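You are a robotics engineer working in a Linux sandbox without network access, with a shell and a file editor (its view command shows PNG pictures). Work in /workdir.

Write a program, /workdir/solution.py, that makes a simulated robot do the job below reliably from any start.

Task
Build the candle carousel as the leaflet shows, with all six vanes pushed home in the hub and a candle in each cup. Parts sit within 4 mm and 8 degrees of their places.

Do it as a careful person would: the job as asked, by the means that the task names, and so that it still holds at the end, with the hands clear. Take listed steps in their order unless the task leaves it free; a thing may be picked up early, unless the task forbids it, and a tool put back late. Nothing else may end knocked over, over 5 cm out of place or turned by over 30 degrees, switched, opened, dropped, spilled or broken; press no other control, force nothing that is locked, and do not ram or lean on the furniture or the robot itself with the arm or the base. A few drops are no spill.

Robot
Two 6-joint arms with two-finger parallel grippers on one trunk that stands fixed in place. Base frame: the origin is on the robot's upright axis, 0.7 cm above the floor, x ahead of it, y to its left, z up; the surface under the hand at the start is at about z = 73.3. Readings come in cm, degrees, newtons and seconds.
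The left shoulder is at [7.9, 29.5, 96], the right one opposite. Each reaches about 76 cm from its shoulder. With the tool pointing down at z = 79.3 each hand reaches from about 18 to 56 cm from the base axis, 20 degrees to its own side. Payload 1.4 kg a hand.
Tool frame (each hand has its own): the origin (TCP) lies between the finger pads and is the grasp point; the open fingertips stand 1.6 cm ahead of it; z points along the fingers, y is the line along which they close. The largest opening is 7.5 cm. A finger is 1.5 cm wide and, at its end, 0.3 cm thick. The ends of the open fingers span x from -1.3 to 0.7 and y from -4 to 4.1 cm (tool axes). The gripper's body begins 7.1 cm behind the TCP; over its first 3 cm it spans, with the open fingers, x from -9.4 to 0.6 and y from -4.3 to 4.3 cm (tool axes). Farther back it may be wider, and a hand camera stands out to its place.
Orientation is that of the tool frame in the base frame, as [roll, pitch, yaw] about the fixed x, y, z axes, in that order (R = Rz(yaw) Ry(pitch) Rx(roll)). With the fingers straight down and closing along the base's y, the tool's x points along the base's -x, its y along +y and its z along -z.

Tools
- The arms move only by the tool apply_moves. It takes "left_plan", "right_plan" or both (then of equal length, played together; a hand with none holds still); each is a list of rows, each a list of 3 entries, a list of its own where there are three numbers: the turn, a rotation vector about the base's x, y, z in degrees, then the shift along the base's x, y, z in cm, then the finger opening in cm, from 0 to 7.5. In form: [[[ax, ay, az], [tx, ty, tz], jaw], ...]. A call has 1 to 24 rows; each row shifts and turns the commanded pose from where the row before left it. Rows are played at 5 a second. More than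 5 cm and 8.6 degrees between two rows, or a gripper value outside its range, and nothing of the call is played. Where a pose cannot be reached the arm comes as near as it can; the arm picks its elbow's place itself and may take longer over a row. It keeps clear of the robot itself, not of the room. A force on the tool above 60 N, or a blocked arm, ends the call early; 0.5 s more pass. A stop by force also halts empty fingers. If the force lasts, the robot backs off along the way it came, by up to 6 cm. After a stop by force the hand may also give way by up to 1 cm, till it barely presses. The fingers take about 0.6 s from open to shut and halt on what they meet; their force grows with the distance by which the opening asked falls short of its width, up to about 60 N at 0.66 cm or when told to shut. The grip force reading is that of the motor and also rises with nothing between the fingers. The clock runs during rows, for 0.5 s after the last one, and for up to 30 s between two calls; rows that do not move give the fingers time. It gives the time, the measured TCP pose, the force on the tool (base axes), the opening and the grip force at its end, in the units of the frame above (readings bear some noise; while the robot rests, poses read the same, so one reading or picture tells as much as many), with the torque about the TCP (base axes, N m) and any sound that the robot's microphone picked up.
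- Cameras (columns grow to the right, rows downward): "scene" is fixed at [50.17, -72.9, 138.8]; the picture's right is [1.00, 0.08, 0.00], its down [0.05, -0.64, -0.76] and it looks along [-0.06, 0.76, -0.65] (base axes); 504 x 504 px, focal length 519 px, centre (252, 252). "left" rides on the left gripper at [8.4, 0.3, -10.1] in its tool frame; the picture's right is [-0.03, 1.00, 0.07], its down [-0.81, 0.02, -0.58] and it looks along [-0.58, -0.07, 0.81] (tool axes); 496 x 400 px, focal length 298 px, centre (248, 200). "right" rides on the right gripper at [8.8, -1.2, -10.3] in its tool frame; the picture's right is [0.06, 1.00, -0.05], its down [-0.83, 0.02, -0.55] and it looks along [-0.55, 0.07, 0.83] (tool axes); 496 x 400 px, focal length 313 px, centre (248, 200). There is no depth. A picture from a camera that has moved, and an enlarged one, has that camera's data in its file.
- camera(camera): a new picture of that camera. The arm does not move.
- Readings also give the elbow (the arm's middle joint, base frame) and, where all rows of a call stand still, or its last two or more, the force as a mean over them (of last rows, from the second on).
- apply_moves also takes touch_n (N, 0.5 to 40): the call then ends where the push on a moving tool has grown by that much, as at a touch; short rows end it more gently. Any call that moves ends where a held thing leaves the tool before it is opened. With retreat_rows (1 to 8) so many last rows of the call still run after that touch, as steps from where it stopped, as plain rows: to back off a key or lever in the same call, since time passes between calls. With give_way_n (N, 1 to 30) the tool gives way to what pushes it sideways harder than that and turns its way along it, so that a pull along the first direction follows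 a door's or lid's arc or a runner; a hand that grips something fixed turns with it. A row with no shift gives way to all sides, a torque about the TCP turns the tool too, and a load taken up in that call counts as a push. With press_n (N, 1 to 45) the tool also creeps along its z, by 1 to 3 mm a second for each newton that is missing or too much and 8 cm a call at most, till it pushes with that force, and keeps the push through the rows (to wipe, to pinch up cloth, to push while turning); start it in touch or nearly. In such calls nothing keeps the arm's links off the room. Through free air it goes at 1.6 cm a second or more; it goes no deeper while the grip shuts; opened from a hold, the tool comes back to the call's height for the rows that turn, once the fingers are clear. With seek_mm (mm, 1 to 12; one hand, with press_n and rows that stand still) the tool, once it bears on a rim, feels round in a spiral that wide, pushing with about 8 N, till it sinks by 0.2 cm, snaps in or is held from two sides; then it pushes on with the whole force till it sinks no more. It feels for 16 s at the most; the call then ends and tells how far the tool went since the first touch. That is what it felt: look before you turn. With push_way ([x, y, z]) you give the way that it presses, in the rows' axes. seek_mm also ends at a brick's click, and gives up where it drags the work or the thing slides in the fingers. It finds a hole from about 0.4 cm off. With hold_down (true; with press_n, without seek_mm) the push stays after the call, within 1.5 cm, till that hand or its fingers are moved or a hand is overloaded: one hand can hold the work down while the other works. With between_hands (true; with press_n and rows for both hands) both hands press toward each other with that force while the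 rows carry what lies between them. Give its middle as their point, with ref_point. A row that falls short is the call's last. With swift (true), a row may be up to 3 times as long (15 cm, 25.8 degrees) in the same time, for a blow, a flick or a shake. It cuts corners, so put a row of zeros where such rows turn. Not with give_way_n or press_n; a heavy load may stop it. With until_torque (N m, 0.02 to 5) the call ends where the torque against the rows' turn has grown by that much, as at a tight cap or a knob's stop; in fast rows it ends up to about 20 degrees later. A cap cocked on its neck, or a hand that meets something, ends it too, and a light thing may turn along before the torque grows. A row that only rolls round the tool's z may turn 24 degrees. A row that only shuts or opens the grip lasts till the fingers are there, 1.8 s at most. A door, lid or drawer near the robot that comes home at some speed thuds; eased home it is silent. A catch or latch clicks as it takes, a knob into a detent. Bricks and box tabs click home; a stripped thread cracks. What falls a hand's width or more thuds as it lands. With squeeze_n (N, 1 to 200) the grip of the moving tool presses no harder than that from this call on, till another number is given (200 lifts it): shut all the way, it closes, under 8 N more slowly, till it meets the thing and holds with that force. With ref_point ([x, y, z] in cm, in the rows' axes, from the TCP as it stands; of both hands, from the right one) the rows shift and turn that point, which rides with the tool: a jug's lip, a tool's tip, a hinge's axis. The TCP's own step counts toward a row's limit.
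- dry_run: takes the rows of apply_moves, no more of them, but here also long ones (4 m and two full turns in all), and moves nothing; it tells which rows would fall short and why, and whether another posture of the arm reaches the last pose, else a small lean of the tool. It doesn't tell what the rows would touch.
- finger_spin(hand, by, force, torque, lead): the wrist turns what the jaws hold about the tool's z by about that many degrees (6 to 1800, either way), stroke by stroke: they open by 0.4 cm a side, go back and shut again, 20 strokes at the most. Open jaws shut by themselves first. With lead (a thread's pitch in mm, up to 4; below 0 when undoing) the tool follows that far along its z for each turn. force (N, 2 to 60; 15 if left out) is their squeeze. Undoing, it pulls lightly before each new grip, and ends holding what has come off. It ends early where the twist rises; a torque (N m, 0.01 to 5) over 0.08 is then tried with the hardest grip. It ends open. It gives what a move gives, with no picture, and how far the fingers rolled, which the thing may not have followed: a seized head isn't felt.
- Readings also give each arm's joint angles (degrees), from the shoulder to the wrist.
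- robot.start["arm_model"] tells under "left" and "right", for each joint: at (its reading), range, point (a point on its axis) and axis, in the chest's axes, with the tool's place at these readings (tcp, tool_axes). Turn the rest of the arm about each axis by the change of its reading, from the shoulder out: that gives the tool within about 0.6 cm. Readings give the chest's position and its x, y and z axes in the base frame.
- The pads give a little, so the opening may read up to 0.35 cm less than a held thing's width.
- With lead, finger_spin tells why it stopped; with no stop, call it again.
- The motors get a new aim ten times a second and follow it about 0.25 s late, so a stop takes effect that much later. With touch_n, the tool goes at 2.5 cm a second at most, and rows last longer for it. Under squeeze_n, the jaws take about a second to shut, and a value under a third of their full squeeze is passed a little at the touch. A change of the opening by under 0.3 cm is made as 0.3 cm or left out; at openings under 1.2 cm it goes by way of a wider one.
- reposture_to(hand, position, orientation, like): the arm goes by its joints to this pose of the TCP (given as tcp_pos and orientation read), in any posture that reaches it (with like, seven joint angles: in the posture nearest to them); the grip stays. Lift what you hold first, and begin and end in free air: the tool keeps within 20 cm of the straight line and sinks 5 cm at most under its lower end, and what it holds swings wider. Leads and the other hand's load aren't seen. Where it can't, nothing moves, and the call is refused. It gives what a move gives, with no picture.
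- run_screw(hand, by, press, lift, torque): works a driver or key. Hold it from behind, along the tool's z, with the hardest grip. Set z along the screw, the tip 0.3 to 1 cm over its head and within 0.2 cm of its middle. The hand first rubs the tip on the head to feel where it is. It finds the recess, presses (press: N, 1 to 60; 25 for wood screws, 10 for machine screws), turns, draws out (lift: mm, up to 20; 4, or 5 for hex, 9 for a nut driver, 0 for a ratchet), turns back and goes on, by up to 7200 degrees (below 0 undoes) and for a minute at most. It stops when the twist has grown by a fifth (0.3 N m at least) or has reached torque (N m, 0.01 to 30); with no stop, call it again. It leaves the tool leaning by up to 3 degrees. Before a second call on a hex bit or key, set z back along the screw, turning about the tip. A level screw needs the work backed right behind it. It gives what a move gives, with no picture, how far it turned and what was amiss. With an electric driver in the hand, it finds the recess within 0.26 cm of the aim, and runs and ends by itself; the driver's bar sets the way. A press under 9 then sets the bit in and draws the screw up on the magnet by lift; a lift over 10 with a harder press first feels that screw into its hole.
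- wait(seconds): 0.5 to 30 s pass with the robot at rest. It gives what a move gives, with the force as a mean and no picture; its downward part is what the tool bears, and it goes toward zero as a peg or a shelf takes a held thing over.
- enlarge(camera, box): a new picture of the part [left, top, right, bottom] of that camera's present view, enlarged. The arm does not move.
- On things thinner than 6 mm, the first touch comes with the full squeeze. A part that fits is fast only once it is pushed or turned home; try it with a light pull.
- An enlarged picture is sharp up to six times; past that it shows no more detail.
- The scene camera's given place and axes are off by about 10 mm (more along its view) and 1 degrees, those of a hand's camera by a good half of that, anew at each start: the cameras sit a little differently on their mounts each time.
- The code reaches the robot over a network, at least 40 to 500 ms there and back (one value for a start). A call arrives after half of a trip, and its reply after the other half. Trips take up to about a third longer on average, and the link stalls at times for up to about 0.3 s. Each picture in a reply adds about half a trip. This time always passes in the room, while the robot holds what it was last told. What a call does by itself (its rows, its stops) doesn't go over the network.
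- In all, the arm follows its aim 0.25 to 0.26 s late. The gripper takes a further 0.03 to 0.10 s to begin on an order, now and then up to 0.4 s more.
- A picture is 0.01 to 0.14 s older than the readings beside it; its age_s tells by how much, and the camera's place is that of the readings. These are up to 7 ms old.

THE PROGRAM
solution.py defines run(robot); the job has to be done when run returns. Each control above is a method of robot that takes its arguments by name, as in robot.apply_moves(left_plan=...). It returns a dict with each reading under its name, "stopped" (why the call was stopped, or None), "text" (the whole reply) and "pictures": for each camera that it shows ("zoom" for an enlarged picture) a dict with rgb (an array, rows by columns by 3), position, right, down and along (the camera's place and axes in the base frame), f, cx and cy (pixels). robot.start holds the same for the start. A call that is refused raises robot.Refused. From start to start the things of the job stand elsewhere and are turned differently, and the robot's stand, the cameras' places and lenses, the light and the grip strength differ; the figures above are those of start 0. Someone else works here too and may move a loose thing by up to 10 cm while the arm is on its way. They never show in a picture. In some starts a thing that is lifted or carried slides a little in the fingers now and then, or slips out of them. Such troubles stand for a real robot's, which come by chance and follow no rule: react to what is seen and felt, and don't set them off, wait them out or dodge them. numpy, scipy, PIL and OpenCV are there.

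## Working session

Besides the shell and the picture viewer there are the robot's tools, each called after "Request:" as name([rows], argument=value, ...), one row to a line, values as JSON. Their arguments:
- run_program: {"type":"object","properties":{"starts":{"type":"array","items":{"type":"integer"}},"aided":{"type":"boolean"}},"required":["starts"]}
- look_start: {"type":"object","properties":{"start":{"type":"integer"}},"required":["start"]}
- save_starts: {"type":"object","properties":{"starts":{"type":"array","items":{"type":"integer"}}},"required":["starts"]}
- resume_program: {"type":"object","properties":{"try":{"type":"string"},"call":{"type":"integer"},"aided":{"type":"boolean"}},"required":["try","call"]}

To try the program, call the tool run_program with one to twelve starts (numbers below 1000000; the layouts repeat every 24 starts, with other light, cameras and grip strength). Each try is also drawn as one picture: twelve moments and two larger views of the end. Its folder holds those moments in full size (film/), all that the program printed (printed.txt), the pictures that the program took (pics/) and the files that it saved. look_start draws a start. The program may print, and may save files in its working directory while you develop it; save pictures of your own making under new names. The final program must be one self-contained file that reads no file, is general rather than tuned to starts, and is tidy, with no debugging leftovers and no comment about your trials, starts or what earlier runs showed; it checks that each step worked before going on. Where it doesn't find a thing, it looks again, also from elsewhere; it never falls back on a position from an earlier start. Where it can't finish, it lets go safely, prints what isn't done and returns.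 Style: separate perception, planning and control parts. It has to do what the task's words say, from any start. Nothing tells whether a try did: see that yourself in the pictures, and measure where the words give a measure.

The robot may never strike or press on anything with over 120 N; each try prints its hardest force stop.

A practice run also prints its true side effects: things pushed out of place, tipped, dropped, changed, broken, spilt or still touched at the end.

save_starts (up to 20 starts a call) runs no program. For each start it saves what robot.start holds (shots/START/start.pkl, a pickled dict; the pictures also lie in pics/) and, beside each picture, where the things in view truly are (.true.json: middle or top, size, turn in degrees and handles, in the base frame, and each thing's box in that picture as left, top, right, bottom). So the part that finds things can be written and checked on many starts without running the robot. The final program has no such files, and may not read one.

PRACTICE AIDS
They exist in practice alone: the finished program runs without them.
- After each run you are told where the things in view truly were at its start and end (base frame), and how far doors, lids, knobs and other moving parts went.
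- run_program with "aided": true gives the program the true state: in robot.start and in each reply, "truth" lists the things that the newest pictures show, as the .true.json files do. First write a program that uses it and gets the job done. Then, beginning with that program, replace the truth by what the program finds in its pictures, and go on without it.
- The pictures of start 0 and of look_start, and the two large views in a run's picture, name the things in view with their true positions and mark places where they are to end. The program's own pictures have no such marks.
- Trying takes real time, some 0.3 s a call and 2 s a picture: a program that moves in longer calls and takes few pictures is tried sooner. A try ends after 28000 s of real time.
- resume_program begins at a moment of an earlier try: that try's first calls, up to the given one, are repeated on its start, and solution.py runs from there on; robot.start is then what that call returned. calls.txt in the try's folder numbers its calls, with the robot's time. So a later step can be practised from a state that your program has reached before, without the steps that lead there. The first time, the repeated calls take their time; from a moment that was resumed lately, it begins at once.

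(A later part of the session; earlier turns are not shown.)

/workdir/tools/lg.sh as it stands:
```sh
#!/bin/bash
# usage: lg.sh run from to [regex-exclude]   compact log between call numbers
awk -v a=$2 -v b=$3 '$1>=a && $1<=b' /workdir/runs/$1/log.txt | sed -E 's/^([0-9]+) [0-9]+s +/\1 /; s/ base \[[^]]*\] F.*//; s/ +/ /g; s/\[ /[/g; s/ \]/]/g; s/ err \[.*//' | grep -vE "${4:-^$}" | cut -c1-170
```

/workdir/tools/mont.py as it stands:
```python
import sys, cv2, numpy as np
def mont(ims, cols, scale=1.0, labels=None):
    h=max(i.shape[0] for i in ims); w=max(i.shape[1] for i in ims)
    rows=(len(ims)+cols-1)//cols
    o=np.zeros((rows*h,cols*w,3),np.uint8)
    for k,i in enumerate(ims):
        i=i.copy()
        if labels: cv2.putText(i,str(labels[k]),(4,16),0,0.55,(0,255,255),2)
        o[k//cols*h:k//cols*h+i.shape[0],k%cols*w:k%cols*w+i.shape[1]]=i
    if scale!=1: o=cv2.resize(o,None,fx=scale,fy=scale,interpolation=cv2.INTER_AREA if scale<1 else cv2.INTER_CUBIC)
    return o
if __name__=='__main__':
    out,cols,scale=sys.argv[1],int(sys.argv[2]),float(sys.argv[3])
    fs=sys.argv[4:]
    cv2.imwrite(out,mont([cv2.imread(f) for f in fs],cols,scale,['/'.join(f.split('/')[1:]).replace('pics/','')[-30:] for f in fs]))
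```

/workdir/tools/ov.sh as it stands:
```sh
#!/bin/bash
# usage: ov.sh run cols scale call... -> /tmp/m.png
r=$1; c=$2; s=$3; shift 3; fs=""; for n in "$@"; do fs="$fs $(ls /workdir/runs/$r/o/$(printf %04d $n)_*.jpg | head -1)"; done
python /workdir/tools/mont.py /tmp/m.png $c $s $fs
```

View /workdir/runs/034_start255/film.png

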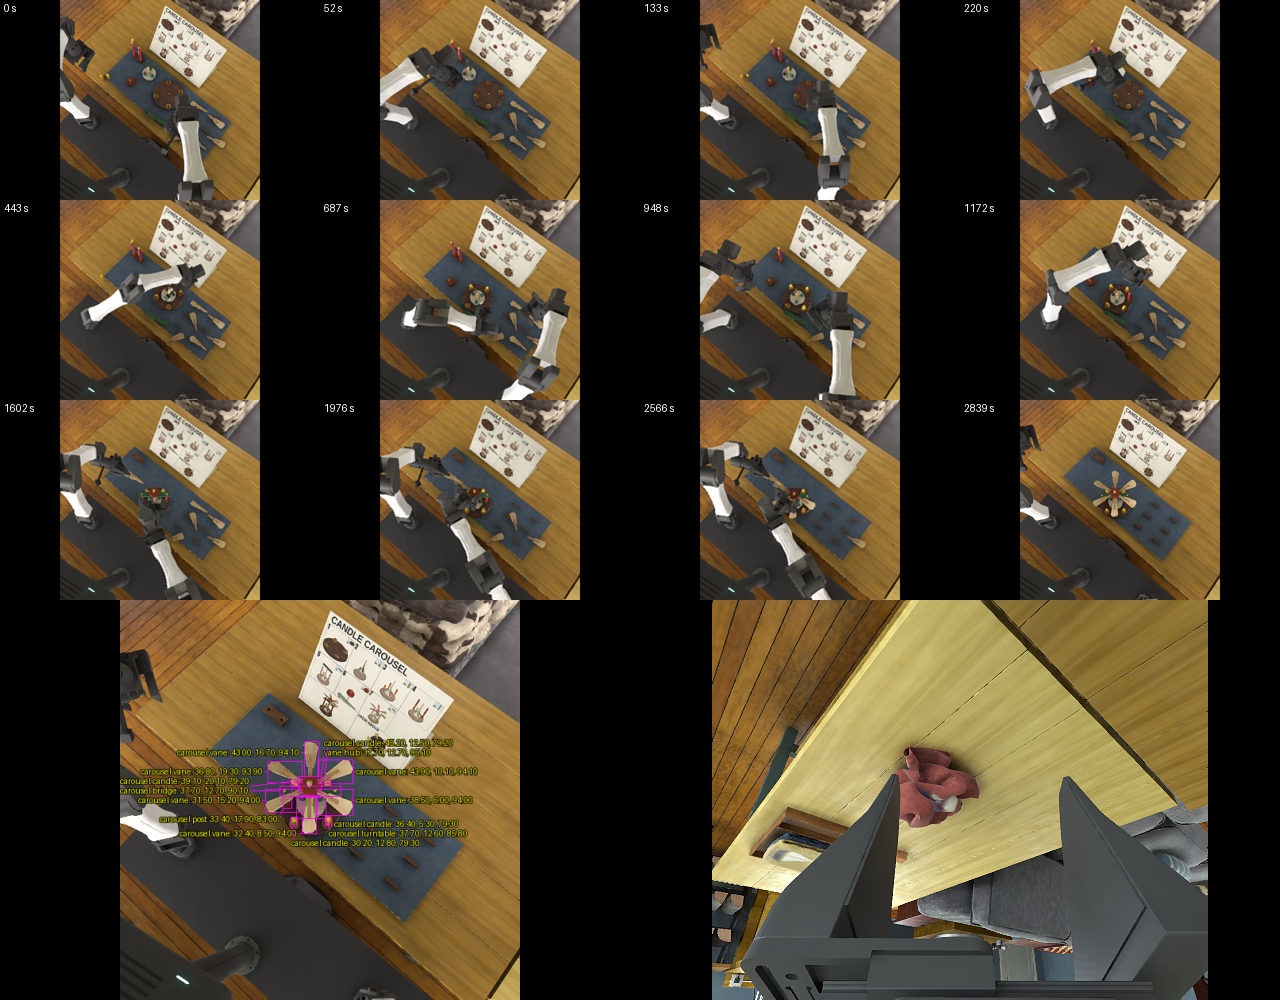

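```bash
cd /workdir; tools/lg.sh 034_start255 396 476 | cut -c1-200; ls runs/034_start255/o | awk -F_ '$1>=410 && $1<=475' | tr '\n' ' '
```

```text
396 see right base True q0.93 n349 s1 [-0.08 0.01 -0.02 -0.03 0.08 -0.02]
396 see right candle True q0.99 n69 s1 [-0.01 0.06 -0.03 0.26 -0.37 -0.46]
396 * candle released [0.04 0.01 1.92] [-0.01 -0. 0.04 -1.3 -1.41 -0.]
396 CHECKPOINT before candle scale 0.9692
396 PLAN 1.4 left relay None 0.5s
396 TAKE left candle [61.34 49.57 76.21] cost 0.1 tilt 29 yaw 16 [0. 0. 3.3] [-0.33 0. 0.56]
398 glide left 2 [60.71 49.33 82.45] q [20. 60. 51. 39. 1. 6.]
399 see left candle True q0.98 n100 s0 [0.09 0.02 0.08 -0.22 -0.5 0.48]
401 glide left 1 [61.04 49.44 79.05] q [20. 62. 55. 32. 1. 6.]
402 see left candle True q0.98 n100 s7 [-0.02 0.14 -0.13 -0.66 4.79 -2.04]
402 steer 0 True 0.7->0.7 [-0.26 0.01 -0.2 0.42 -0.21 0.11]
404 glide left 1 [60.83 49.42 77.51] q [20. 62. 58. 28. 2. 6.]
406 steer 2 True 1.8->1.8 [-0.1 -0.05 -0.27 -0.07 0.09 -0.09]
407 see left candle True q0.98 n98 s2 [-0.02 -0.03 -0.08 -0.54 0.57 -0.18]
409 steer 2 True 2.0->1.1 [0.07 0.03 -0.16 0.4 -1. -0.04]
409 * tool grasping [-0.06 -0.03 0.18 -0.4 1. 0.04]
410 grip 0 1.6 27.5
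412 glide left 1 [60.58 49.5 80.39] q [20. 60. 54. 35. 2. 6.]
413 regain left candle True from 0.97 [-0.11 0.04 0.05 -0.15 0.06 -0.29]
414 see scene base True q0.85 n385 s1 [0.01 -0.04 0.02 -0.01 -0.02 -0.04]
418 glide left 3 [38.98 4.69 82.47] q [-37. 25. 112. 13. -4. 14.]
419 see left base True q0.89 n150 s8 [0.02 0.32 0. -0.39 0.48 -0.14]
419 see left candle True q0.93 n56 s1 [0. 0.07 0.19 -3.77 0.17 -0.12]
420 see right base True q0.94 n262 s2 [0.03 0.01 0. -0. -0.41 0.14]
420 see right candle True q1.00 n39 s2 [0.01 0.01 0.02 -1.64 -1.31 2.71]
422 glide left 1 [38.97 4.67 81.98] q [-37. 26. 111. 13. -2. 12.]
422 steer 0 True 0.4->0.4 [0.01 -0.05 -0.12 0.04 0.07 -0.09]
423 see left base True q0.89 n155 s4 [-0.08 -0.02 -0.03 -0.09 0.04 -0.01]
423 see left candle True q0.91 n56 s1 [-0. -0.02 -0.05 -0.06 0.8 -0.26]
424 see right base True q0.94 n259 s1 [-0. 0. -0. -0. -0.15 -0.01]
424 see right candle True q1.00 n40 s3 [-0.03 0.03 0.02 -0.27 1.44 -0.06]
428 steer 4 True 7.5->0.3 [-0.35 0.28 -1.01 0.37 0.81 -1.16]
430 glide left 1 [39.05 4.53 81.31] q [-37. 27. 111. 12. -2. 12.]
430 * candle at 0.25 [0.06 -0.04 0.16 0.37 0.11 1.17]
431 see left base True q0.86 n141 s3 [-0.08 0.05 0. -0.1 -0.14 0.06]
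431 see left candle True q0.88 n56 s1 [0. -0.03 -0.06 0.24 0.03 0.1]
432 see right base True q0.93 n250 s1 [-0.01 -0. -0.01 0. -0.13 -0.01]
432 see right candle True q0.90 n40 s1 [-0.05 -0.05 -0.02 0.13 -0.37 -0.12]
434 steer 2 True 1.6->0.7 [-0.05 -0.01 -0.09 -0.41 -0.1 -0.68]
436 glide left 1 [38.96 4.57 80.88] q [-37. 28. 111. 12. -2. 12.]
436 * candle at -0.4 [-0.06 0.03 -0.3 0.55 0.5 0.73]
439 see left base True q0.82 n130 s4 [-0. 0.13 0.06 -0.31 -0.07 0.09]
439 regain left candle True from 0.68 [-0.27 0.34 0.12 16.21 14.28 -0.95]
439 see left candle True q0.96 n24 s8 [-0.01 -0.11 -0.43 21.61 -1.05 -0.82]
440 see right base True q0.93 n242 s2 [0.09 0.04 0.08 -0.02 -0.11 -0.]
440 see right candle None q0.86 n14 s4 [0.13 0.12 0.14 1. 0.13 -1.77]
441 see scene base True q0.81 n69 s3 [-0.14 -0.04 0. 0. 0. 0.02]
441 * candle pushed 3 [0.09 0.4 21.53] [-0.25 0.31 0.1 16.24 14.12 -0.01]
442 TROUBLE the candle does not go in ['step', 'fit_from_above', 'press_home']
442 CHECKPOINT stock scale 0.9679
444 glide left 1 [38.37 5.13 81.69] q [-37. 26. 111. 15. -2. 12.]
445 regain left candle True [1.01 -1.18 -0.37 1.82 2.73 -1.51]
446 see scene board True q0.99 n166 s0 [-0. -0. 0.01 0.01 -0.01 -0.]
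447 regain scene base True from 0.26 [-0.09 0.27 -0.6 -0. 0.02 -1.64]
447 see scene base True q0.85 n38 s1 [-0.27 0.08 0.67 -0.03 0.46 1.56]
447 CHECKPOINT before candle scale 0.9679
447 PLAN 0.8 left relay None 0.0s
449 glide left 2 [35.56 6.13 80.58] q [-49. 19. 139. -23. 32. -22.]
450 regain left base False from 0.25 
450 see left base False q0.31 n147 s15 [0.41 0.59 -0.22 0.23 -1.45 0.49]
450 see left candle True q0.90 n51 s2 [-0.02 -0.04 -0.38 5.46 -1.12 -0.61]
451 regain right base False from 0.04 
451 see right base False q0.04 n307 s0 [0.01 0.04 -0.02 -0.03 0.17 -0.04]
451 see right candle False q0.17 n101 s11 [-0.52 0.17 0.1 -0.01 -0.68 -2.07]
452 regain right candle True from 0.12 [-1.43 -0.47 0.47 7.86 -13.36 -5.96]
452 TROUBLE the candle or its seat is not where it should be ['step', 'fit_from_above', 'start_in', 'observe']
452 CHECKPOINT stock scale 0.9679
453 regain left candle True from 0.92 [-0.28 0.84 -0.17 -5.07 29.42 6.44]
454 see scene board True q0.96 n172 s0 [-0. -0. 0. 0.01 -0.01 -0.]
455 regain scene base False from 0.01 
455 see scene base False q0.02 n204 s1 [-0.08 0.13 -0.03 0. -0.03 -0.09]
456 regain scene base True from 0.01 [-5.31 4.1 0.48 0.06 -0.05 32.7]
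458 glide right 1 [34.12 -6.73 102.02] q [35. 6. 90. 56. 22. -39.]
459 see right base True q0.86 n204 s11 [0.22 0.19 -0.14 0.67 -0.41 0.23]
460 regain right turntable True from 0.82 [0.02 -0.06 0.13 1. -3.16 -1.07]
460 see right turntable True q0.85 n227 s0 [0. 0.02 -0.05 -0.13 -0.01 -0.03]
460 see right candle True q0.97 n73 s7 [-0.07 0.08 -0.13 0.22 -0.8 -1.36]
460 see right candle True q0.91 n44 s0 [0.02 -0.03 0.02 0.48 -0.45 -0.22]
460 * turntable inspected [True] [0.09 0.03 3.46] [0. 0. 0. 0. -0. -0.]
460 * candle inspected [True] [0.1 0.05 2.51] [0. 0. 0. 0. 0. 0.]
460 * candle inspected [True] [0.01 0.01 1.83] [0. 0. 0. -0. -0. 0.]
460 CHECKPOINT before candle scale 0.9678
460 PLAN 9.0 left relay (0, 0, 4.2) 1.3s
461 TEXT dry left hand would fall short: row 5, 8, 9, 10, 11, 12, 13 (row 5: the arm would meet the robot's body; short by 0.6 cm and 0.0 degrees; another posture of the 
465 glide right 1 [23.82 -54.77 105.66] q [-52. -1. 87. 68. 0. -2.]
466 TEXT dry left hand would fall short: row 9, 10, 11, 12, 13 (row 9: the arm would meet the robot's body; short by 0.8 cm and 1.0 degrees; another posture of the arm re
466 TROUBLE a move can't be made (it would fall short) ['step', 'fit_from_above', 'fetch', 'hand_over', 'go', 'move', '<lambda>', 'glide', 'follow', 'play']
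466 CHECKPOINT stock scale 0.9678
467 regain left candle True from 0.86 [0.55 -0.1 -0.39 -1.96 -12.67 -1.21]
468 see scene board True q0.96 n237 s0 [0. -0. 0. 0. -0.01 -0.01]
469 see scene base True q0.84 n200 s4 [0.15 0.17 0.03 -0.01 0.05 0.11]
473 glide right 1 [33.77 -6.86 102.31] q [35. 6. 89. 58. 22. -39.]
474 see right base True q0.85 n199 s2 [-0.1 -0.04 0.14 0.04 0.16 0.16]
475 regain right turntable True from 0.84 [0.02 -0.13 0.07 -0.73 -1.24 0.56]
475 see right turntable True q0.83 n225 s0 [-0. 0.01 -0.05 0.02 -0.13 0.03]
475 see right candle True q0.96 n74 s1 [-0.03 -0.07 -0.02 -0.05 0.04 0.29]
475 see right candle True q0.86 n44 s1 [0.02 0.01 -0. 0.73 -0.37 -0.26]
475 * turntable inspected [True] [0.15 0.11 3.6] [0. 0. 0. 0. -0. 0.]
475 * candle inspected [True] [0.04 0.02 1.6] [0. 0. 0. 0. 0. 0.]
475 * candle inspected [True] [0. 0.01 1.95] [0. 0. 0. 0. -0. -0.]
475 CHECKPOINT before candle scale 0.9678
475 PLAN 4.3 left relay None 0.1s
476 see scene base True q0.86 n197 s1 [-0.04 0.09 0. -0. 0. 0.04]
0414_scene.jpg 0419_left.jpg 0420_right.jpg 0423_left.jpg 0424_right.jpg 0431_left.jpg 0432_right.jpg 0439_left.jpg 0440_right.jpg 0441_scene.jpg 0446_scene.jpg 0447_scene.jpg 0450_left.jpg 0451_right.jpg 0454_scene.jpg 0455_scene.jpg 0459_right.jpg 0460_right.jpg 0468_scene.jpg 0469_scene.jpg 0474_right.jpg 0475_right.jpg 
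```

```bash
cd /workdir; tools/ov.sh 034_start255 4 0.8 0431 0432 0439 0440 0441 0446 0447 0451; sed -n 440,452p runs/034_start255/calls.txt | cut -c1-400; cat src/i_plan.py
```

```text
440 618.5 s enlarge
441 619.0 s enlarge
442 621.7 s apply_moves
443 622.0 s dry_run
444 624.1 s apply_moves
445 624.3 s enlarge
446 625.7 s enlarge
447 626.1 s enlarge
448 626.9 s dry_run
449 631.2 s apply_moves
450 631.5 s enlarge
451 632.1 s enlarge
452 632.8 s enlarge
# ----------------------------------------------------------------------------------------
# Planning: clearances, routes, viewpoints and grasps.
# ----------------------------------------------------------------------------------------

TRUNK_RADIUS = 6.0


class Trouble(Exception):
    """A step did not work out."""


class NoWay(Trouble):
    """A move was not made, as something is in its way."""


class Space:
    """What one arm, with whatever it holds, has to keep clear of.

    `beside` is the other arm's posture, or None if that arm will make way."""

    def __init__(self, world, arm, opening, beside, without=()):
        self.world, self.arm, self.opening = world, arm, opening
        held, other = world.held_by(arm), world.other(arm)
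        clouds = [world.points(part, SHAPES[part.kind].cloud) for part in world.parts
                  if part is not held and part not in without]
        self.guard = None if beside is None else other.guard(beside)
        if beside is not None:
            centres, radii = other.balls(beside, other.opening)
            clouds += [centres + np.outer(radii, way) for way in unit(block(*[(-1, 0, 1)] * 3))]
        self.tree = cKDTree(np.vstack(clouds))
        self.load = np.zeros((0, 3))
        if held and held not in without:
            self.load = apply(held.local, world.scale * thinned(SHAPES[held.kind].cloud, 0.8))

    def clearance(self, q):
        """Three gaps for each posture: to things, to the table's level and to the other arm."""
        world = self.world
        centres, radii = self.arm.balls(q, self.opening)
        centres = np.concatenate([centres, apply(self.arm.tool_at(q), self.load)], -2)
        radii = np.r_[radii, np.zeros(len(self.load))]
        heights = apply(inverse(world.board.pose), centres)[..., 2] - radii
        gaps = world.from_board(centres) + 0.45 * (radii < 1)  # fingers may all but touch it
        gaps = np.minimum(gaps, length(centres[..., :2]) - TRUNK_RADIUS)
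        for which, reach in ((radii < 1.5, 3.5), (radii >= 1.5, 8)):
            gaps[:, which] = np.minimum(gaps[:, which],
                                        self.tree.query(centres[:, which], 1, 0.03, 2, reach)[0])
        things = ((gaps - radii) * np.where(radii < 1.5, 1, 0.7)).min(1)
        apart = spacing(*self.arm.guard(q), *self.guard) if self.guard else np.full(len(q), 9.0)
        return np.minimum(np.c_[things, heights.min(1) / 3.5, apart / 2], 2.3)

    def strain(self, tools, least=0.5):
        """A cost for each tool pose: infinite where it is out of reach or touches something."""
        q = self.arm.joints_for(tools)
        cost, gaps = self.arm.awkwardness(q), np.zeros((len(q), 3))
        lowest = apply(tools, [(-9, 0, -7), self.arm.camera.local[:3, 3]])[..., 2].min(1)
        hopeful = np.isfinite(cost) & (lowest > self.world.board.pose[2, 3])
        if hopeful.any():
            gaps[hopeful] = self.clearance(q[hopeful])
        gaps = np.minimum(gaps[:, 0], gaps[:, 2] + 0.3)
        near, close, grazing = (np.maximum(bound - gaps, 0) for bound in (1.3, 0.5, 0.2))
        return np.where(hopeful & (gaps > least), cost + 4 * near**2 + 20 * close + 150 * grazing, np.inf)

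    def _waypoints(self, start, goal):
        kinematics, nodes = self.arm.kinematics, [start, goal]
        for share, up, back in itertools.product((0, 1, 0.3, 0.7), (0, 3, 7, 12, 19, 27, 36),
                                                 (0, 4, 10, 18, 28)):
            q = start + share * (goal - start)
            nodes.append(kinematics.solve(shift(*up * Z - back * level(q[0])) @ kinematics.forward(q)))
        low, high = kinematics.limits.T
        return np.vstack([nodes[:2], np.clip(nodes[2:], low + (4, 4, 20, 4, 4, 4), high - 4)])

    def route(self, goal, margin=2.0):
        """Postures that lead from the present one to the goal, away from all things."""
        if self.arm.room(goal) < 0:
            raise Trouble(f"the {self.arm.side} arm does not reach")
        nodes = self._waypoints(self.arm.q, goal)
        ends = self.clearance(nodes[:2])

        def passable(q):
            ramp = ends - 0.15 * abs(ends) - 0.25 + 0.1 * travel(q[:, None] - nodes[:2])[..., None]
            return np.all(self.clearance(q) > np.minimum(ramp.min(1), margin), 1)

        usable = passable(nodes) | (np.arange(len(nodes)) < 2)
        cost = (travel(nodes[:, None] - nodes) + 2) * np.outer(usable, usable)
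        checked = set()
        for _ in range(600):
            before = dijkstra(cost, indices=1, return_predecessors=True)[1]
            if before[0] < 0:
                break
            way = [0]
            while way[-1] != 1:
                way.append(before[way[-1]])
            for a, b in set(zip(way, way[1:])) - checked:
                checked.add((a, b))
                if not all(passable(np.linspace(nodes[a], nodes[b], int(cost[a, b] / step) + 3)[1:-1])
                           .all() for step in (6, 1)):
                    cost[[a, b]] *= 1.03
                    cost[:, [a, b]] *= 1.03
                    cost[a, b] = cost[b, a] = 0
            if cost[way[:-1], way[1:]].all():
                return nodes[way[1:]]
        if margin > 0.25:
            return self.route(goal, margin / 2.2)
        raise NoWay(f"the {self.arm.side} arm finds no free way")


def travel(change):
    """Roughly how far the hand moves when the joints change by so much."""
    change = np.asarray(change)
    return length(np.concatenate([change[..., [0, 4, 5]] * (0.8, 0.35, 0.2),
                                  np.cumsum(change[..., 1:4], -1) * 0.45], -1))


def viewpoint(world, arm, target, aside, elevation, distance, spots=(), screens=()):
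    """A free posture from which the hand's camera sees the target about as asked, if possible
    with none of the screens before any of the spots; or None."""
    changes = block((0, -15, 15, -35, 35), (0, -10, 10, -22, 22), (0, -5, 5, 11, 18))
    tools, eye = [], arm.camera.local[:3, 3]
    for yaw, down, far in changes + (arm.bearing(target) + aside, elevation, distance):
        sight = pointing(target, yaw, 90 - down)[:3, 2]
        tools.append(pointing(target - far * sight, yaw, 66 - down) @ shift(*-eye))
    tools, space = np.array(tools), Space(world, arm, 7.5, world.other(arm).q)
    q = arm.joints_for(tools)
    cost = space.strain(tools, 2.0) + length(changes / (15, 10, 5))
    cost += np.maximum(8 - spacing(*arm.guard(q), *space.guard), 0) / 2
    for spot in spots:
        cost += 2 * np.any([world.screens(frame, spot, apply(tools, eye)) for frame in screens], 0)
    return q[cost.argmin()] if np.isfinite(cost.min()) else None


def parked(arm):
    return arm.kinematics.solve(pointing((26, 55 * arm.outward, 106), 50 * arm.outward, 25))


def crowded(world, arm, q):
    """Whether the other arm stands in the way of any of some postures."""
    other = world.other(arm)
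    return (np.any(spacing(*arm.guard(q), *other.guard(other.q)) < 4)
            or np.any(spacing(*arm.balls(q, 7.5), *other.balls(other.q, other.opening)) < 3))

ls: cannot access '/workdir/runs/034_start255/o/0281_*.jpg': No such file or directory
ls: cannot access '/workdir/runs/034_start255/o/0282_*.jpg': No such file or directory
tools/ov.sh: line 3: printf: 0439: invalid octal number
ls: cannot access '/workdir/runs/034_start255/o/0035_*.jpg': No such file or directory
ls: cannot access '/workdir/runs/034_start255/o/0288_*.jpg': No such file or directory
ls: cannot access '/workdir/runs/034_start255/o/0289_*.jpg': No such file or directory
ls: cannot access '/workdir/runs/034_start255/o/0294_*.jpg': No such file or directory
ls: cannot access '/workdir/runs/034_start255/o/0295_*.jpg': No such file or directory
ls: cannot access '/workdir/runs/034_start255/o/0297_*.jpg': No such file or directory
Traceback (most recent call last):
  File "/workdir/tools/mont.py", line 15, in <module>
    cv2.imwrite(out,mont([cv2.imread(f) for f in fs],cols,scale,['/'.join(f.split('/')[1:]).replace('pics/','')[-30:] for f in fs]))
                    ~~~~^^^^^^^^^^^^^^^^^^^^^^^^^^^^^^^^^^^^^^^^^^^^^^^^^^^^^^^^^^^^^^^^^^^^^^^^^^^^^^^^^^^^^^^^^^^^^^^^^^^^^^^^^^^
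  File "/workdir/tools/mont.py", line 3, in mont
    h=max(i.shape[0] for i in ims); w=max(i.shape[1] for i in ims)
ValueError: max() iterable argument is empty
```

View /tmp/m.png

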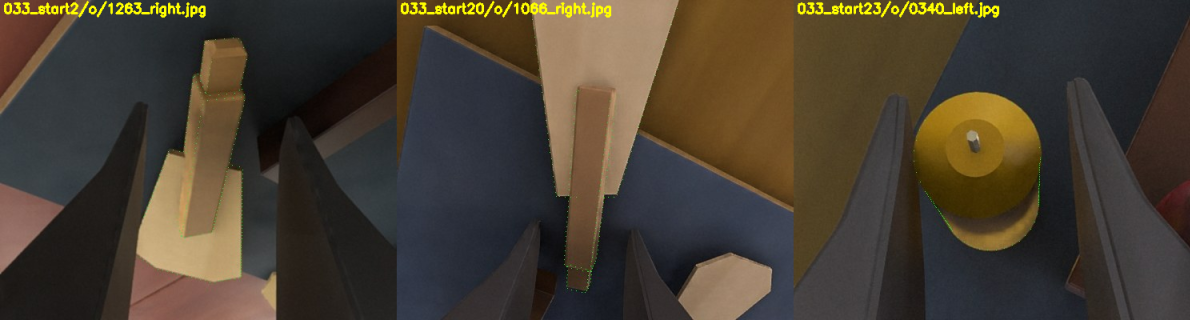

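```bash
cd /workdir; tools/ov.sh 034_start255 4 0.8 431 432 439 440 441 446 447 451
```

```text
(no output)
```

View /tmp/m.png

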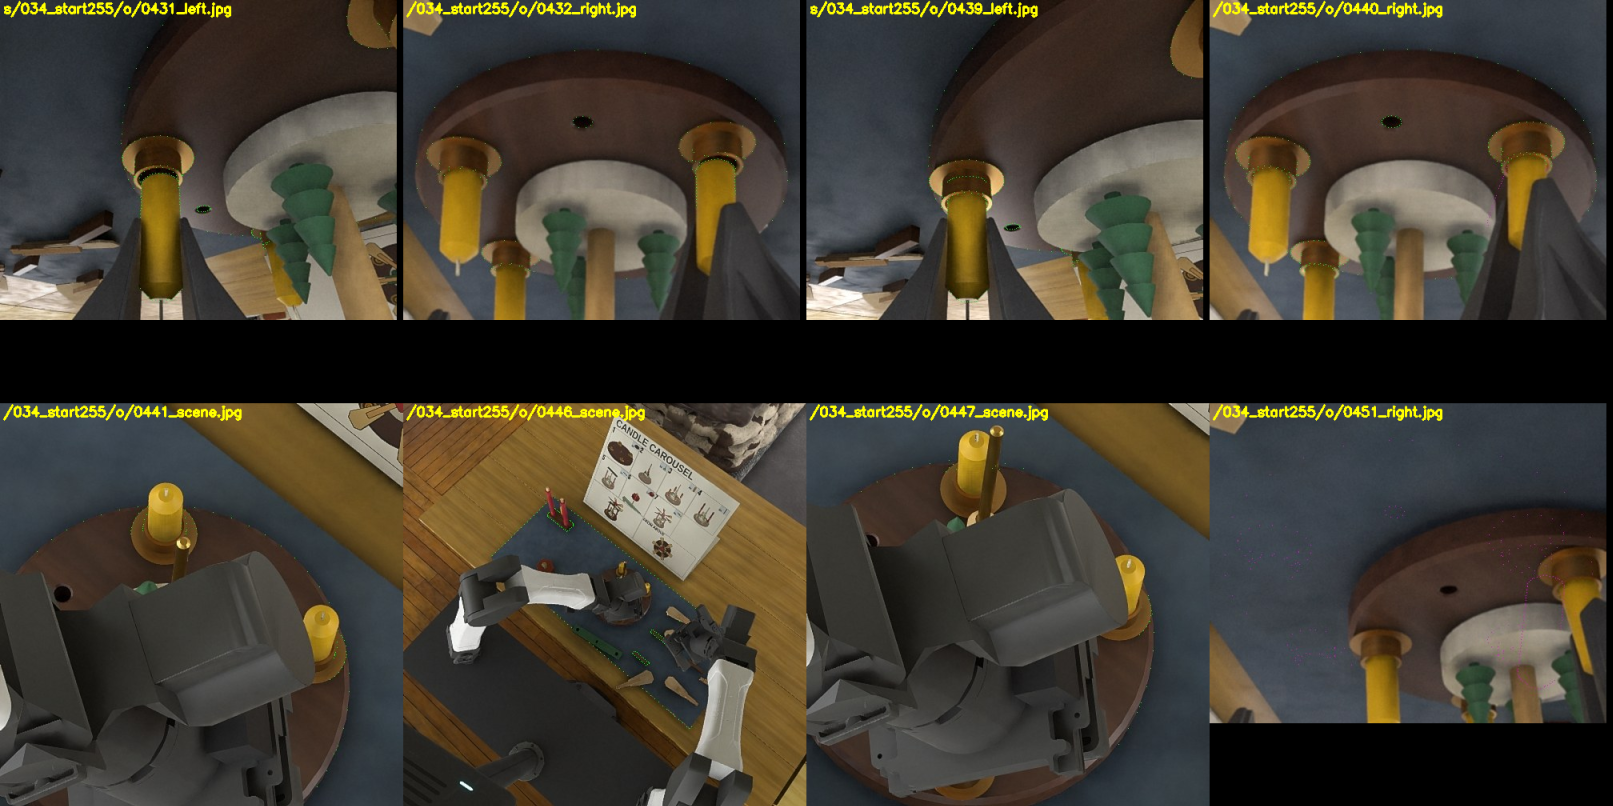

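```bash
cd /workdir; cat src/h_eyes.py
```

```text
def turns(yaws, *tilts):
    return [rot(yaw * Z) @ rot(tilt) for yaw in yaws for tilt in tilts or [0 * Z]]


@dataclass
class Looks:
    """How to search for a kind of part: a point of it, its paint there, and how it may lie."""
    count: int
    least: float
    anchor: tuple
    paint: int
    usual: list
    fallen: list


LOOKS = {
    "base": Looks(1, 0.6, (0, 0, PLATE_TOP), PLAIN, turns(range(-180, 0, 6)), []),
    "turntable": Looks(1, 0.6, (0, -2.8, 1.5), WHITE, turns(range(0, 360, 25)),
                       turns(range(0, 360, 8), 104 * X, -104 * X)),
    "post": Looks(2, 0.6, (0, 0, 8), RED, turns([0]), turns(range(0, 180, 5), 90 * Y)),
    "hub": Looks(1, 0.7, (1.7, 0, 1.8), RED, turns(range(0, 360, 50)),
                 turns(range(0, 360, 15), -90 * Y, -133 * Y)),
    "bridge": Looks(1, 0.7, (3, 0, 0.6), GREEN, turns(np.arange(0, 360, 8)),
                    turns(np.arange(0, 360, 8), 90 * X)),
    "vane": Looks(6, 0.66, (8, 0, 0), WOOD, turns(range(0, 360, 8), -5 * X, -35 * X), []),
    "candle": Looks(4, 0.8, (0, 0, 2.8), WAX, turns([0]), turns(range(0, 360, 15), 90 * Y)),
}
TABLE_HEIGHT = 73.3  # as told; only the first guess for the cameras
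WORK_AREA = block((16, 76), (-58, 66), (TABLE_HEIGHT, TABLE_HEIGHT + 15))
FIT_NOISE = np.diag([0.015, 0.015, 0.05, 0.25, 0.25, 0.15, 0.002])**2


def surroundings(points, margin):
    return np.vstack([points + margin * way for way in (X, -X, Y, -Y, Z, -Z)])


class Eyes:
    """Takes pictures and brings what they show into the world's estimate."""

    def __init__(self, robot, world):
        self.robot, self.world = robot, world
        self.lenses = {name: View(picture) for name, picture in robot.start["pictures"].items()}

    def _enlarged(self, camera, corner, size):
        box = [int(v) for v in (*corner, *(corner + size))]
        return self.robot.enlarge(camera=camera.kind, box=box)["pictures"]["zoom"]

    def _frame(self, camera, points):
        """Corner and size of the part of a camera's picture that holds the points."""
        lens = self.lenses[camera.kind]
        pixels = np.clip(lens.pixels(apply(inverse(camera.pose), points)), 0, lens.size)
        size = 2 * np.round(lens.size / 2 * np.clip((np.ptp(pixels, axis=0) / lens.size).max(),
                                                    1 / 6, 1))
        corner = np.round((pixels.min(0) + pixels.max(0) - size) / 2)
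        return np.clip(corner, 0, lens.size - size), size

    def snap(self, camera, points=None):
        """A picture of all that a camera sees, or enlarged on some points of the room."""
        whole = np.zeros(2), self.lenses[camera.kind].size
        return View(self._enlarged(camera, *(whole if points is None
                                             else self._frame(camera, points))))

    def panorama(self):
        """The fixed camera's view of the work area, joined from four enlarged pictures."""
        camera = self.world.overview
        corner, size = self._frame(camera, WORK_AREA)
        tiles = [[self._enlarged(camera, corner + size / 2 * (column, row), size / 2)
                  for column in range(2)] for row in range(2)]
        rgb = np.vstack([np.hstack([tile["rgb"] for tile in row]) for row in tiles])
        return View({**tiles[0][0], "rgb": rgb})

    def cover(self, camera, target=None):
        """A test of which points before a camera are hidden by anything but the target."""
        world, into_camera = self.world, inverse(camera.pose)
        bodies = [(*world.model(frame), into_camera @ frame.pose,
                   0.02 if frame.kind != "tool" else 0.1 if frame is camera.parent else 0.25)
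                  for frame in world.parts + [arm.tool for arm in world.arms] if frame is not target]
        balls = np.vstack([np.c_[apply(into_camera, centres), radii][radii > 3]
                           for centres, radii in (arm.balls(arm.q, arm.opening) for arm in world.arms
                                                  if camera is not arm.camera)])

        def behind(points, centres, radii):
            along = np.clip(unit(points) @ centres.T, 0, length(points)[:, None])
            return length(along[..., None] * unit(points)[:, None] - centres) < radii

        def hidden(points):
            covered = behind(points, balls[:, :3], balls[:, 3]).any(1)
            for shape, scale, place, grow in bodies:
                middle = apply(place, [scale * shape.middle])
                near = ~covered & behind(points, middle, scale * shape.radius + grow)[:, 0]
                if near.any():
                    inward = inverse(place)
                    covered[near] = shape.hides(apply(inward, points[near]) / scale,
                                                inward[:3, 3] / scale, grow)
            return covered

        return hidden

    def _matcher(self, view, camera, part):
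        shape, scale = self.world.model(part)
        relative, spread = self.world.belief.relation(part, camera)
        return Matcher(view, shape, relative, scale, spread, self.cover(camera, part))

    def _fit(self, view, camera, part):
        fit = self._matcher(view, camera, part).best()
        return fit if fit and fit.support >= (12 if part.parent is camera.parent else 25) else None

    def _accept(self, camera, part, fit):
        self.world.belief.absorb(part, camera, fit.information, fit.pull, FIT_NOISE)

    def match(self, view, camera, part, strays=False, least=0.5):
        """True if the view shows the part, False if it should but doesn't, None if it can't."""
        fit = self._fit(view, camera, part)
        if fit is None:
            return None
        if strays and (fit.merit < 0.7 or fit.surprise > 22) and self.regain(
                view, camera, part, [part.pose], max(fit.merit + 0.12, 0.66)):
            return True
        if fit.merit > least:
            self._accept(camera, part, fit)
            return True
        return False if fit.merit <= 0.5 else None

    def regain(self, view, camera, part, places, least=0.62, doubt=None):
        """Seek a part about other poses in the room, and keep the best one if it is convincing.
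        For a held part, which is mostly hidden, the earlier poses are favoured."""
        belief, held = self.world.belief, part.parent.kind == "tool"
        if doubt is None:
            doubt = (0.7, 0.7, 0.7, 8, 8, 8) if held else resting_doubt(part.kind)
        spread, best = belief.spread, (None, part.local, belief.spread)
        for place in places:
            if least < (0.92 if held else 1):
                part.local, belief.spread = inverse(part.parent.pose) @ place, spread.copy()
                belief.loosen(part, doubt, apply(part.local, SHAPES[part.kind].middle))
                fit = self._fit(view, camera, part)
                if fit and fit.credit > least:
                    least, best = fit.credit + 0.07 * held, (fit, part.local, belief.spread)
        fit, part.local, belief.spread = best
        if fit:
            self._accept(camera, part, fit)
        return fit is not None

    def look(self, camera, *parts, margin=1.5, least=0.5):
        """Take one picture of the parts and tell for each whether it was seen."""
        shown = [self.world.points(part, self._matcher(self.lenses[camera.kind], camera, part)
                                   .visible(np.zeros(7), 100)[0]) for part in parts]
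        if max(map(len, shown)) < 12:
            return [None] * len(parts)
        view = self.snap(camera, surroundings(np.vstack(shown), margin))
        unfixed = camera.parent, self.world.board, *self.world.of_kind("turntable")
        return [self.match(view, camera, part, part.parent in unfixed, least) for part in parts]

    def locate_camera(self, arm, views):
        """Find how the camera sits on the hand, from views of the fingers at several openings."""
        belief = self.world.belief

        def matcher(view, opening):
            relative, spread = belief.relation(arm.tool, arm.camera)
            return Matcher(view, hand_shape(opening), relative, 1.0, spread)

        shifts = block(*[np.arange(-2.7, 2.7, 0.14)] * 3)
        shifts = shifts[length(shifts) < 2.8]
        score = sum(matcher(view.halved, opening).scores(shifts) for view, opening in views)
        belief.fade(arm.camera, arm.camera.local @ shift(*-shifts[score.argmax()]),
                    (0.3, 0.3, 0.3, 0.5, 0.5, 0.5))
        for view, opening in views:
            fit = matcher(view, opening).best()
            if fit and fit.merit > 0.5:
                self._accept(arm.camera, arm.tool, fit)

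    def guesses(self, view, camera, kind, rotations, hidden):
        """Poses in the room at which the view roughly shows such a part, the likeliest first."""
        world, looks, shape = self.world, LOOKS[kind], SHAPES[kind]
        eye, axes, scale = camera.pose[:3, 3], camera.pose[:3, :3], world.scale
        floor = world.board.pose[2, 3] if world.board else TABLE_HEIGHT + BOARD_THICKNESS
        rays = view.rays(view.seeds(looks.paint, 1 + (kind in ("base", "vane")), 5)) @ axes.T
        rays, found = rays[unit(rays)[:, 2] < -0.3], []

        @lru_cache
        def cells(height):
            spots = eye + rays * (height - eye[2]) / rays[:, 2:]
            spots = spots[np.all((spots > WORK_AREA[0]) & (spots < WORK_AREA[-1]), 1)]
            spots = spots[~hidden((spots - eye) @ axes)] if len(spots) else spots
            cell = np.round(spots[:, :2] / (0.3 * (eye[2] - floor))) @ (1, 1000)
            return [spots[cell == key] for key in np.unique(cell)]

        for rotation in rotations:
            anchor = scale * rotation @ looks.anchor
            height = floor + anchor[2] - scale * (shape.corners @ rotation[2]).min()
            for spots in cells(round(height, 1)):
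                guess = inverse(camera.pose) @ pose(rotation, spots.mean(0) - anchor)
                score = Matcher(view, shape, guess, scale, np.eye(7)).scores(
                    (spots - spots.mean(0)) @ axes)
                for _ in range(min(looks.count, 3) if len(rotations) > 1 else 8):
                    best = score.argmax()
                    found.append((score[best], pose(rotation, spots[best] - anchor)))
                    score[length(spots - spots[best]) < 1.5] = 0
        return [place for score, place in sorted(found, key=lambda f: -f[0]) if score > 0.1]

    def search(self, view, camera, kind, rotations):
        """Fits of parts of a kind anywhere in a view, the best first."""
        world, shape = self.world, SHAPES[kind]
        hidden = self.cover(camera, world.base)
        root = np.zeros((7, 7))
        root[:6, :6] = carry(np.zeros(3), camera.pose[:3, :3].T) * resting_doubt(kind)
        root[6, 6] = np.sqrt(world.belief.spread[0, 0])
        tried, fits = [], []
        for place in self.guesses(view.halved, camera, kind, rotations, hidden):
            middle = apply(place, shape.middle)
            if len(tried) < 6 + 4 * LOOKS[kind].count and sum(
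                    length(middle - other) < 1.5 for other in tried) < 2:
                tried.append(middle)
                matcher = Matcher(view, shape, inverse(camera.pose) @ place, world.scale,
                                  root @ root.T, hidden)
                fits += filter(None, [matcher.refine(np.zeros(7), (5, 3, 3))])
        fits = sorted((fit for fit in fits if fit.credit > LOOKS[kind].least),
                      key=lambda fit: -fit.credit)
        middles = np.array([apply(fit.relative, shape.middle) for fit in fits])
        return [fit for i, fit in enumerate(fits) if np.all(length(middles[:i] - middles[i]) > 1)]

    def missing(self):
        return [kind for kind, looks in LOOKS.items() if len(self.world.of_kind(kind)) < looks.count]

    def discover(self, view, camera):
        """Add to the world those missing parts that a view shows."""
        world = self.world
        for fallen, (kind, looks) in itertools.product((False, True), LOOKS.items()):
            if kind not in self.missing() or not (world.board or kind == "base"):
                continue
            for fit in self.search(view, camera, kind, looks.fallen if fallen else looks.usual):
                if kind in self.missing() and self._unexplained(camera, kind, fit):
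                    part = self._enter(kind, camera.pose @ fit.relative)
                    self.match(view, camera, part)
                    self.vet(camera, part)

    def review(self, camera, seek=True):
        """Check the loose parts against all that a camera sees, and seek the missing ones there."""
        world = self.world
        view = self.panorama() if camera is world.overview else self.snap(camera)
        for part in world.of_kind("base") + world.loose():
            if self.match(view, camera, part) is False:
                self.vet(camera, part)
        if seek:
            self.discover(view, camera)
        if world.board:
            self.match(view, camera, world.board)

    def vet(self, camera, part):
        """Forget a loose part unless an enlarged picture bears it out, one way round or the other."""
        world, middle = self.world, self.world.middle(part)
        view = self.snap(camera, surroundings(world.points(part, SHAPES[part.kind].corners), 1.5))
        if part is world.base:
            self.match(view, camera, part)
        elif not self.regain(view, camera, part, [part.pose, turn(180 * Z, middle) @ part.pose],
                             LOOKS[part.kind].least) or world.rules_out(part):
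            world.forget(part)

    def find_in_hand(self, arm, part, camera):
        """Whether a camera sees the part in an arm's fingers, be it swung round in them."""
        swings = sorted(range(-90, 91, 15), key=abs)
        places = [part.pose @ turn(angle * X) for angle in swings[:9] if part.kind == "vane"]
        places += [arm.tool.pose @ turn(angle * Y, arm.grasp.pinch) @ part.local for angle in swings]
        places += [part.pose @ shift(*step) for step in surroundings(np.zeros(3), 1.8)]
        return self.regain(self.snap(camera), camera, part, places)

    def find_turns(self, view, camera):
        """Find how far the turntable and the hub with its vanes have turned in the carousel."""
        world = self.world
        for kind, period in (("turntable", 120), ("hub", 60)):
            for part in [part for part in world.of_kind(kind) if part.parent in world.parts]:
                places = [part.pose @ turn(angle * Z) for angle in range(-period // 2, period // 2, 10)]
                self.regain(view, camera, part, places, doubt=(0.1, 0.1, 0.1, 0.5, 0.5, 6))
        vanes = [vane for vane in world.of_kind("vane") if vane.parent.kind == "hub"]
        if vanes:
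            hub = vanes[0].parent

            def merit(local):
                hub.local = local
                fits = [self._fit(view, camera, vane) for vane in vanes]
                return sum(fit.merit if fit else 0.5 for fit in fits)

            hub.local = max([hub.local @ turn(angle * Z) for angle in range(0, 360, 60)], key=merit)

    def find_board(self):
        """Follow the board, with all that lies on it, if it has slid on the table."""
        world, view = self.world, self.snap(self.world.overview, WORK_AREA)
        if self.match(view, world.overview, world.board) is False:
            spread = world.belief.spread.copy()
            world.belief.loosen(world.board, (1.5, 1.5, 0, 0, 0, 1.5))
            if not self.match(view, world.overview, world.board, least=0.65):
                world.belief.spread = spread

    def find_base(self, camera):
        """Whether a camera sees the base, be it in another place with all that it carries."""
        world, base = self.world, self.world.base
        seen = self.look(camera, base)[0]
        if seen is not False:
            return seen
        view = self.snap(camera, world.points(base, block((-23, 23), (-23, 23), (0, 12))))
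        shifts = block(*[np.arange(-12, 12, 0.3)] * 2, (0,))
        shifts, local, found = shifts[length(shifts) < 12], base.local, []
        for yaw in range(-60, 61, 4):
            base.local = local @ turn(yaw * Z)
            score = sum(self._matcher(view.halved, camera, part).scores(shifts @ camera.pose[:3, :3])
                        for part in world.parts if base in (part, part.parent))
            found.append((score.max(), shift(*shifts[score.argmax()]) @ base.pose))
        base.local = local
        found.sort(key=lambda each: -each[0])
        places = [place for score, place in found[:5] if score > 0.8 * found[0][0]]
        return self.regain(view, camera, base, places, doubt=(0.7, 0.7, 0, 0, 0, 6))

    def _unexplained(self, camera, kind, fit):
        """Whether a fit lies on pixels that no known part accounts for."""
        shape = SHAPES[kind]
        inner = self.world.scale * (shape.middle + 0.8 * (shape.cloud[::3] - shape.middle))
        return self.cover(camera, self.world.base)(2 * apply(fit.relative, inner)).mean() < 0.6

    def _enter(self, kind, place):
        world = self.world
        doubt = resting_doubt(kind)
        if world.board is None:
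            level_place = pose(rot(heading(place[:3, 0]) * Z), place[:3, 3])
            world.board = world.belief.add(Frame("board", None, level_place),
                                           (5, 5, 1.5, 0.1, 0.1, 5))
            doubt = (0.3, 0.3, 0.01, 0.01, 0.01, 1)
        part = Frame(kind, world.board, inverse(world.board.pose) @ place)
        world.parts.append(world.belief.add(part, doubt))
        if kind == "base":
            world.base = part
        return part


def resting_doubt(kind):
    """How far the pose of a part that lies about may be from a rough guess."""
    tilt = {"vane": 12, "bridge": 8, "base": 0.1}.get(kind, 2)
    return np.array([0.7, 0.7, 0.7, tilt, tilt, 6])
```

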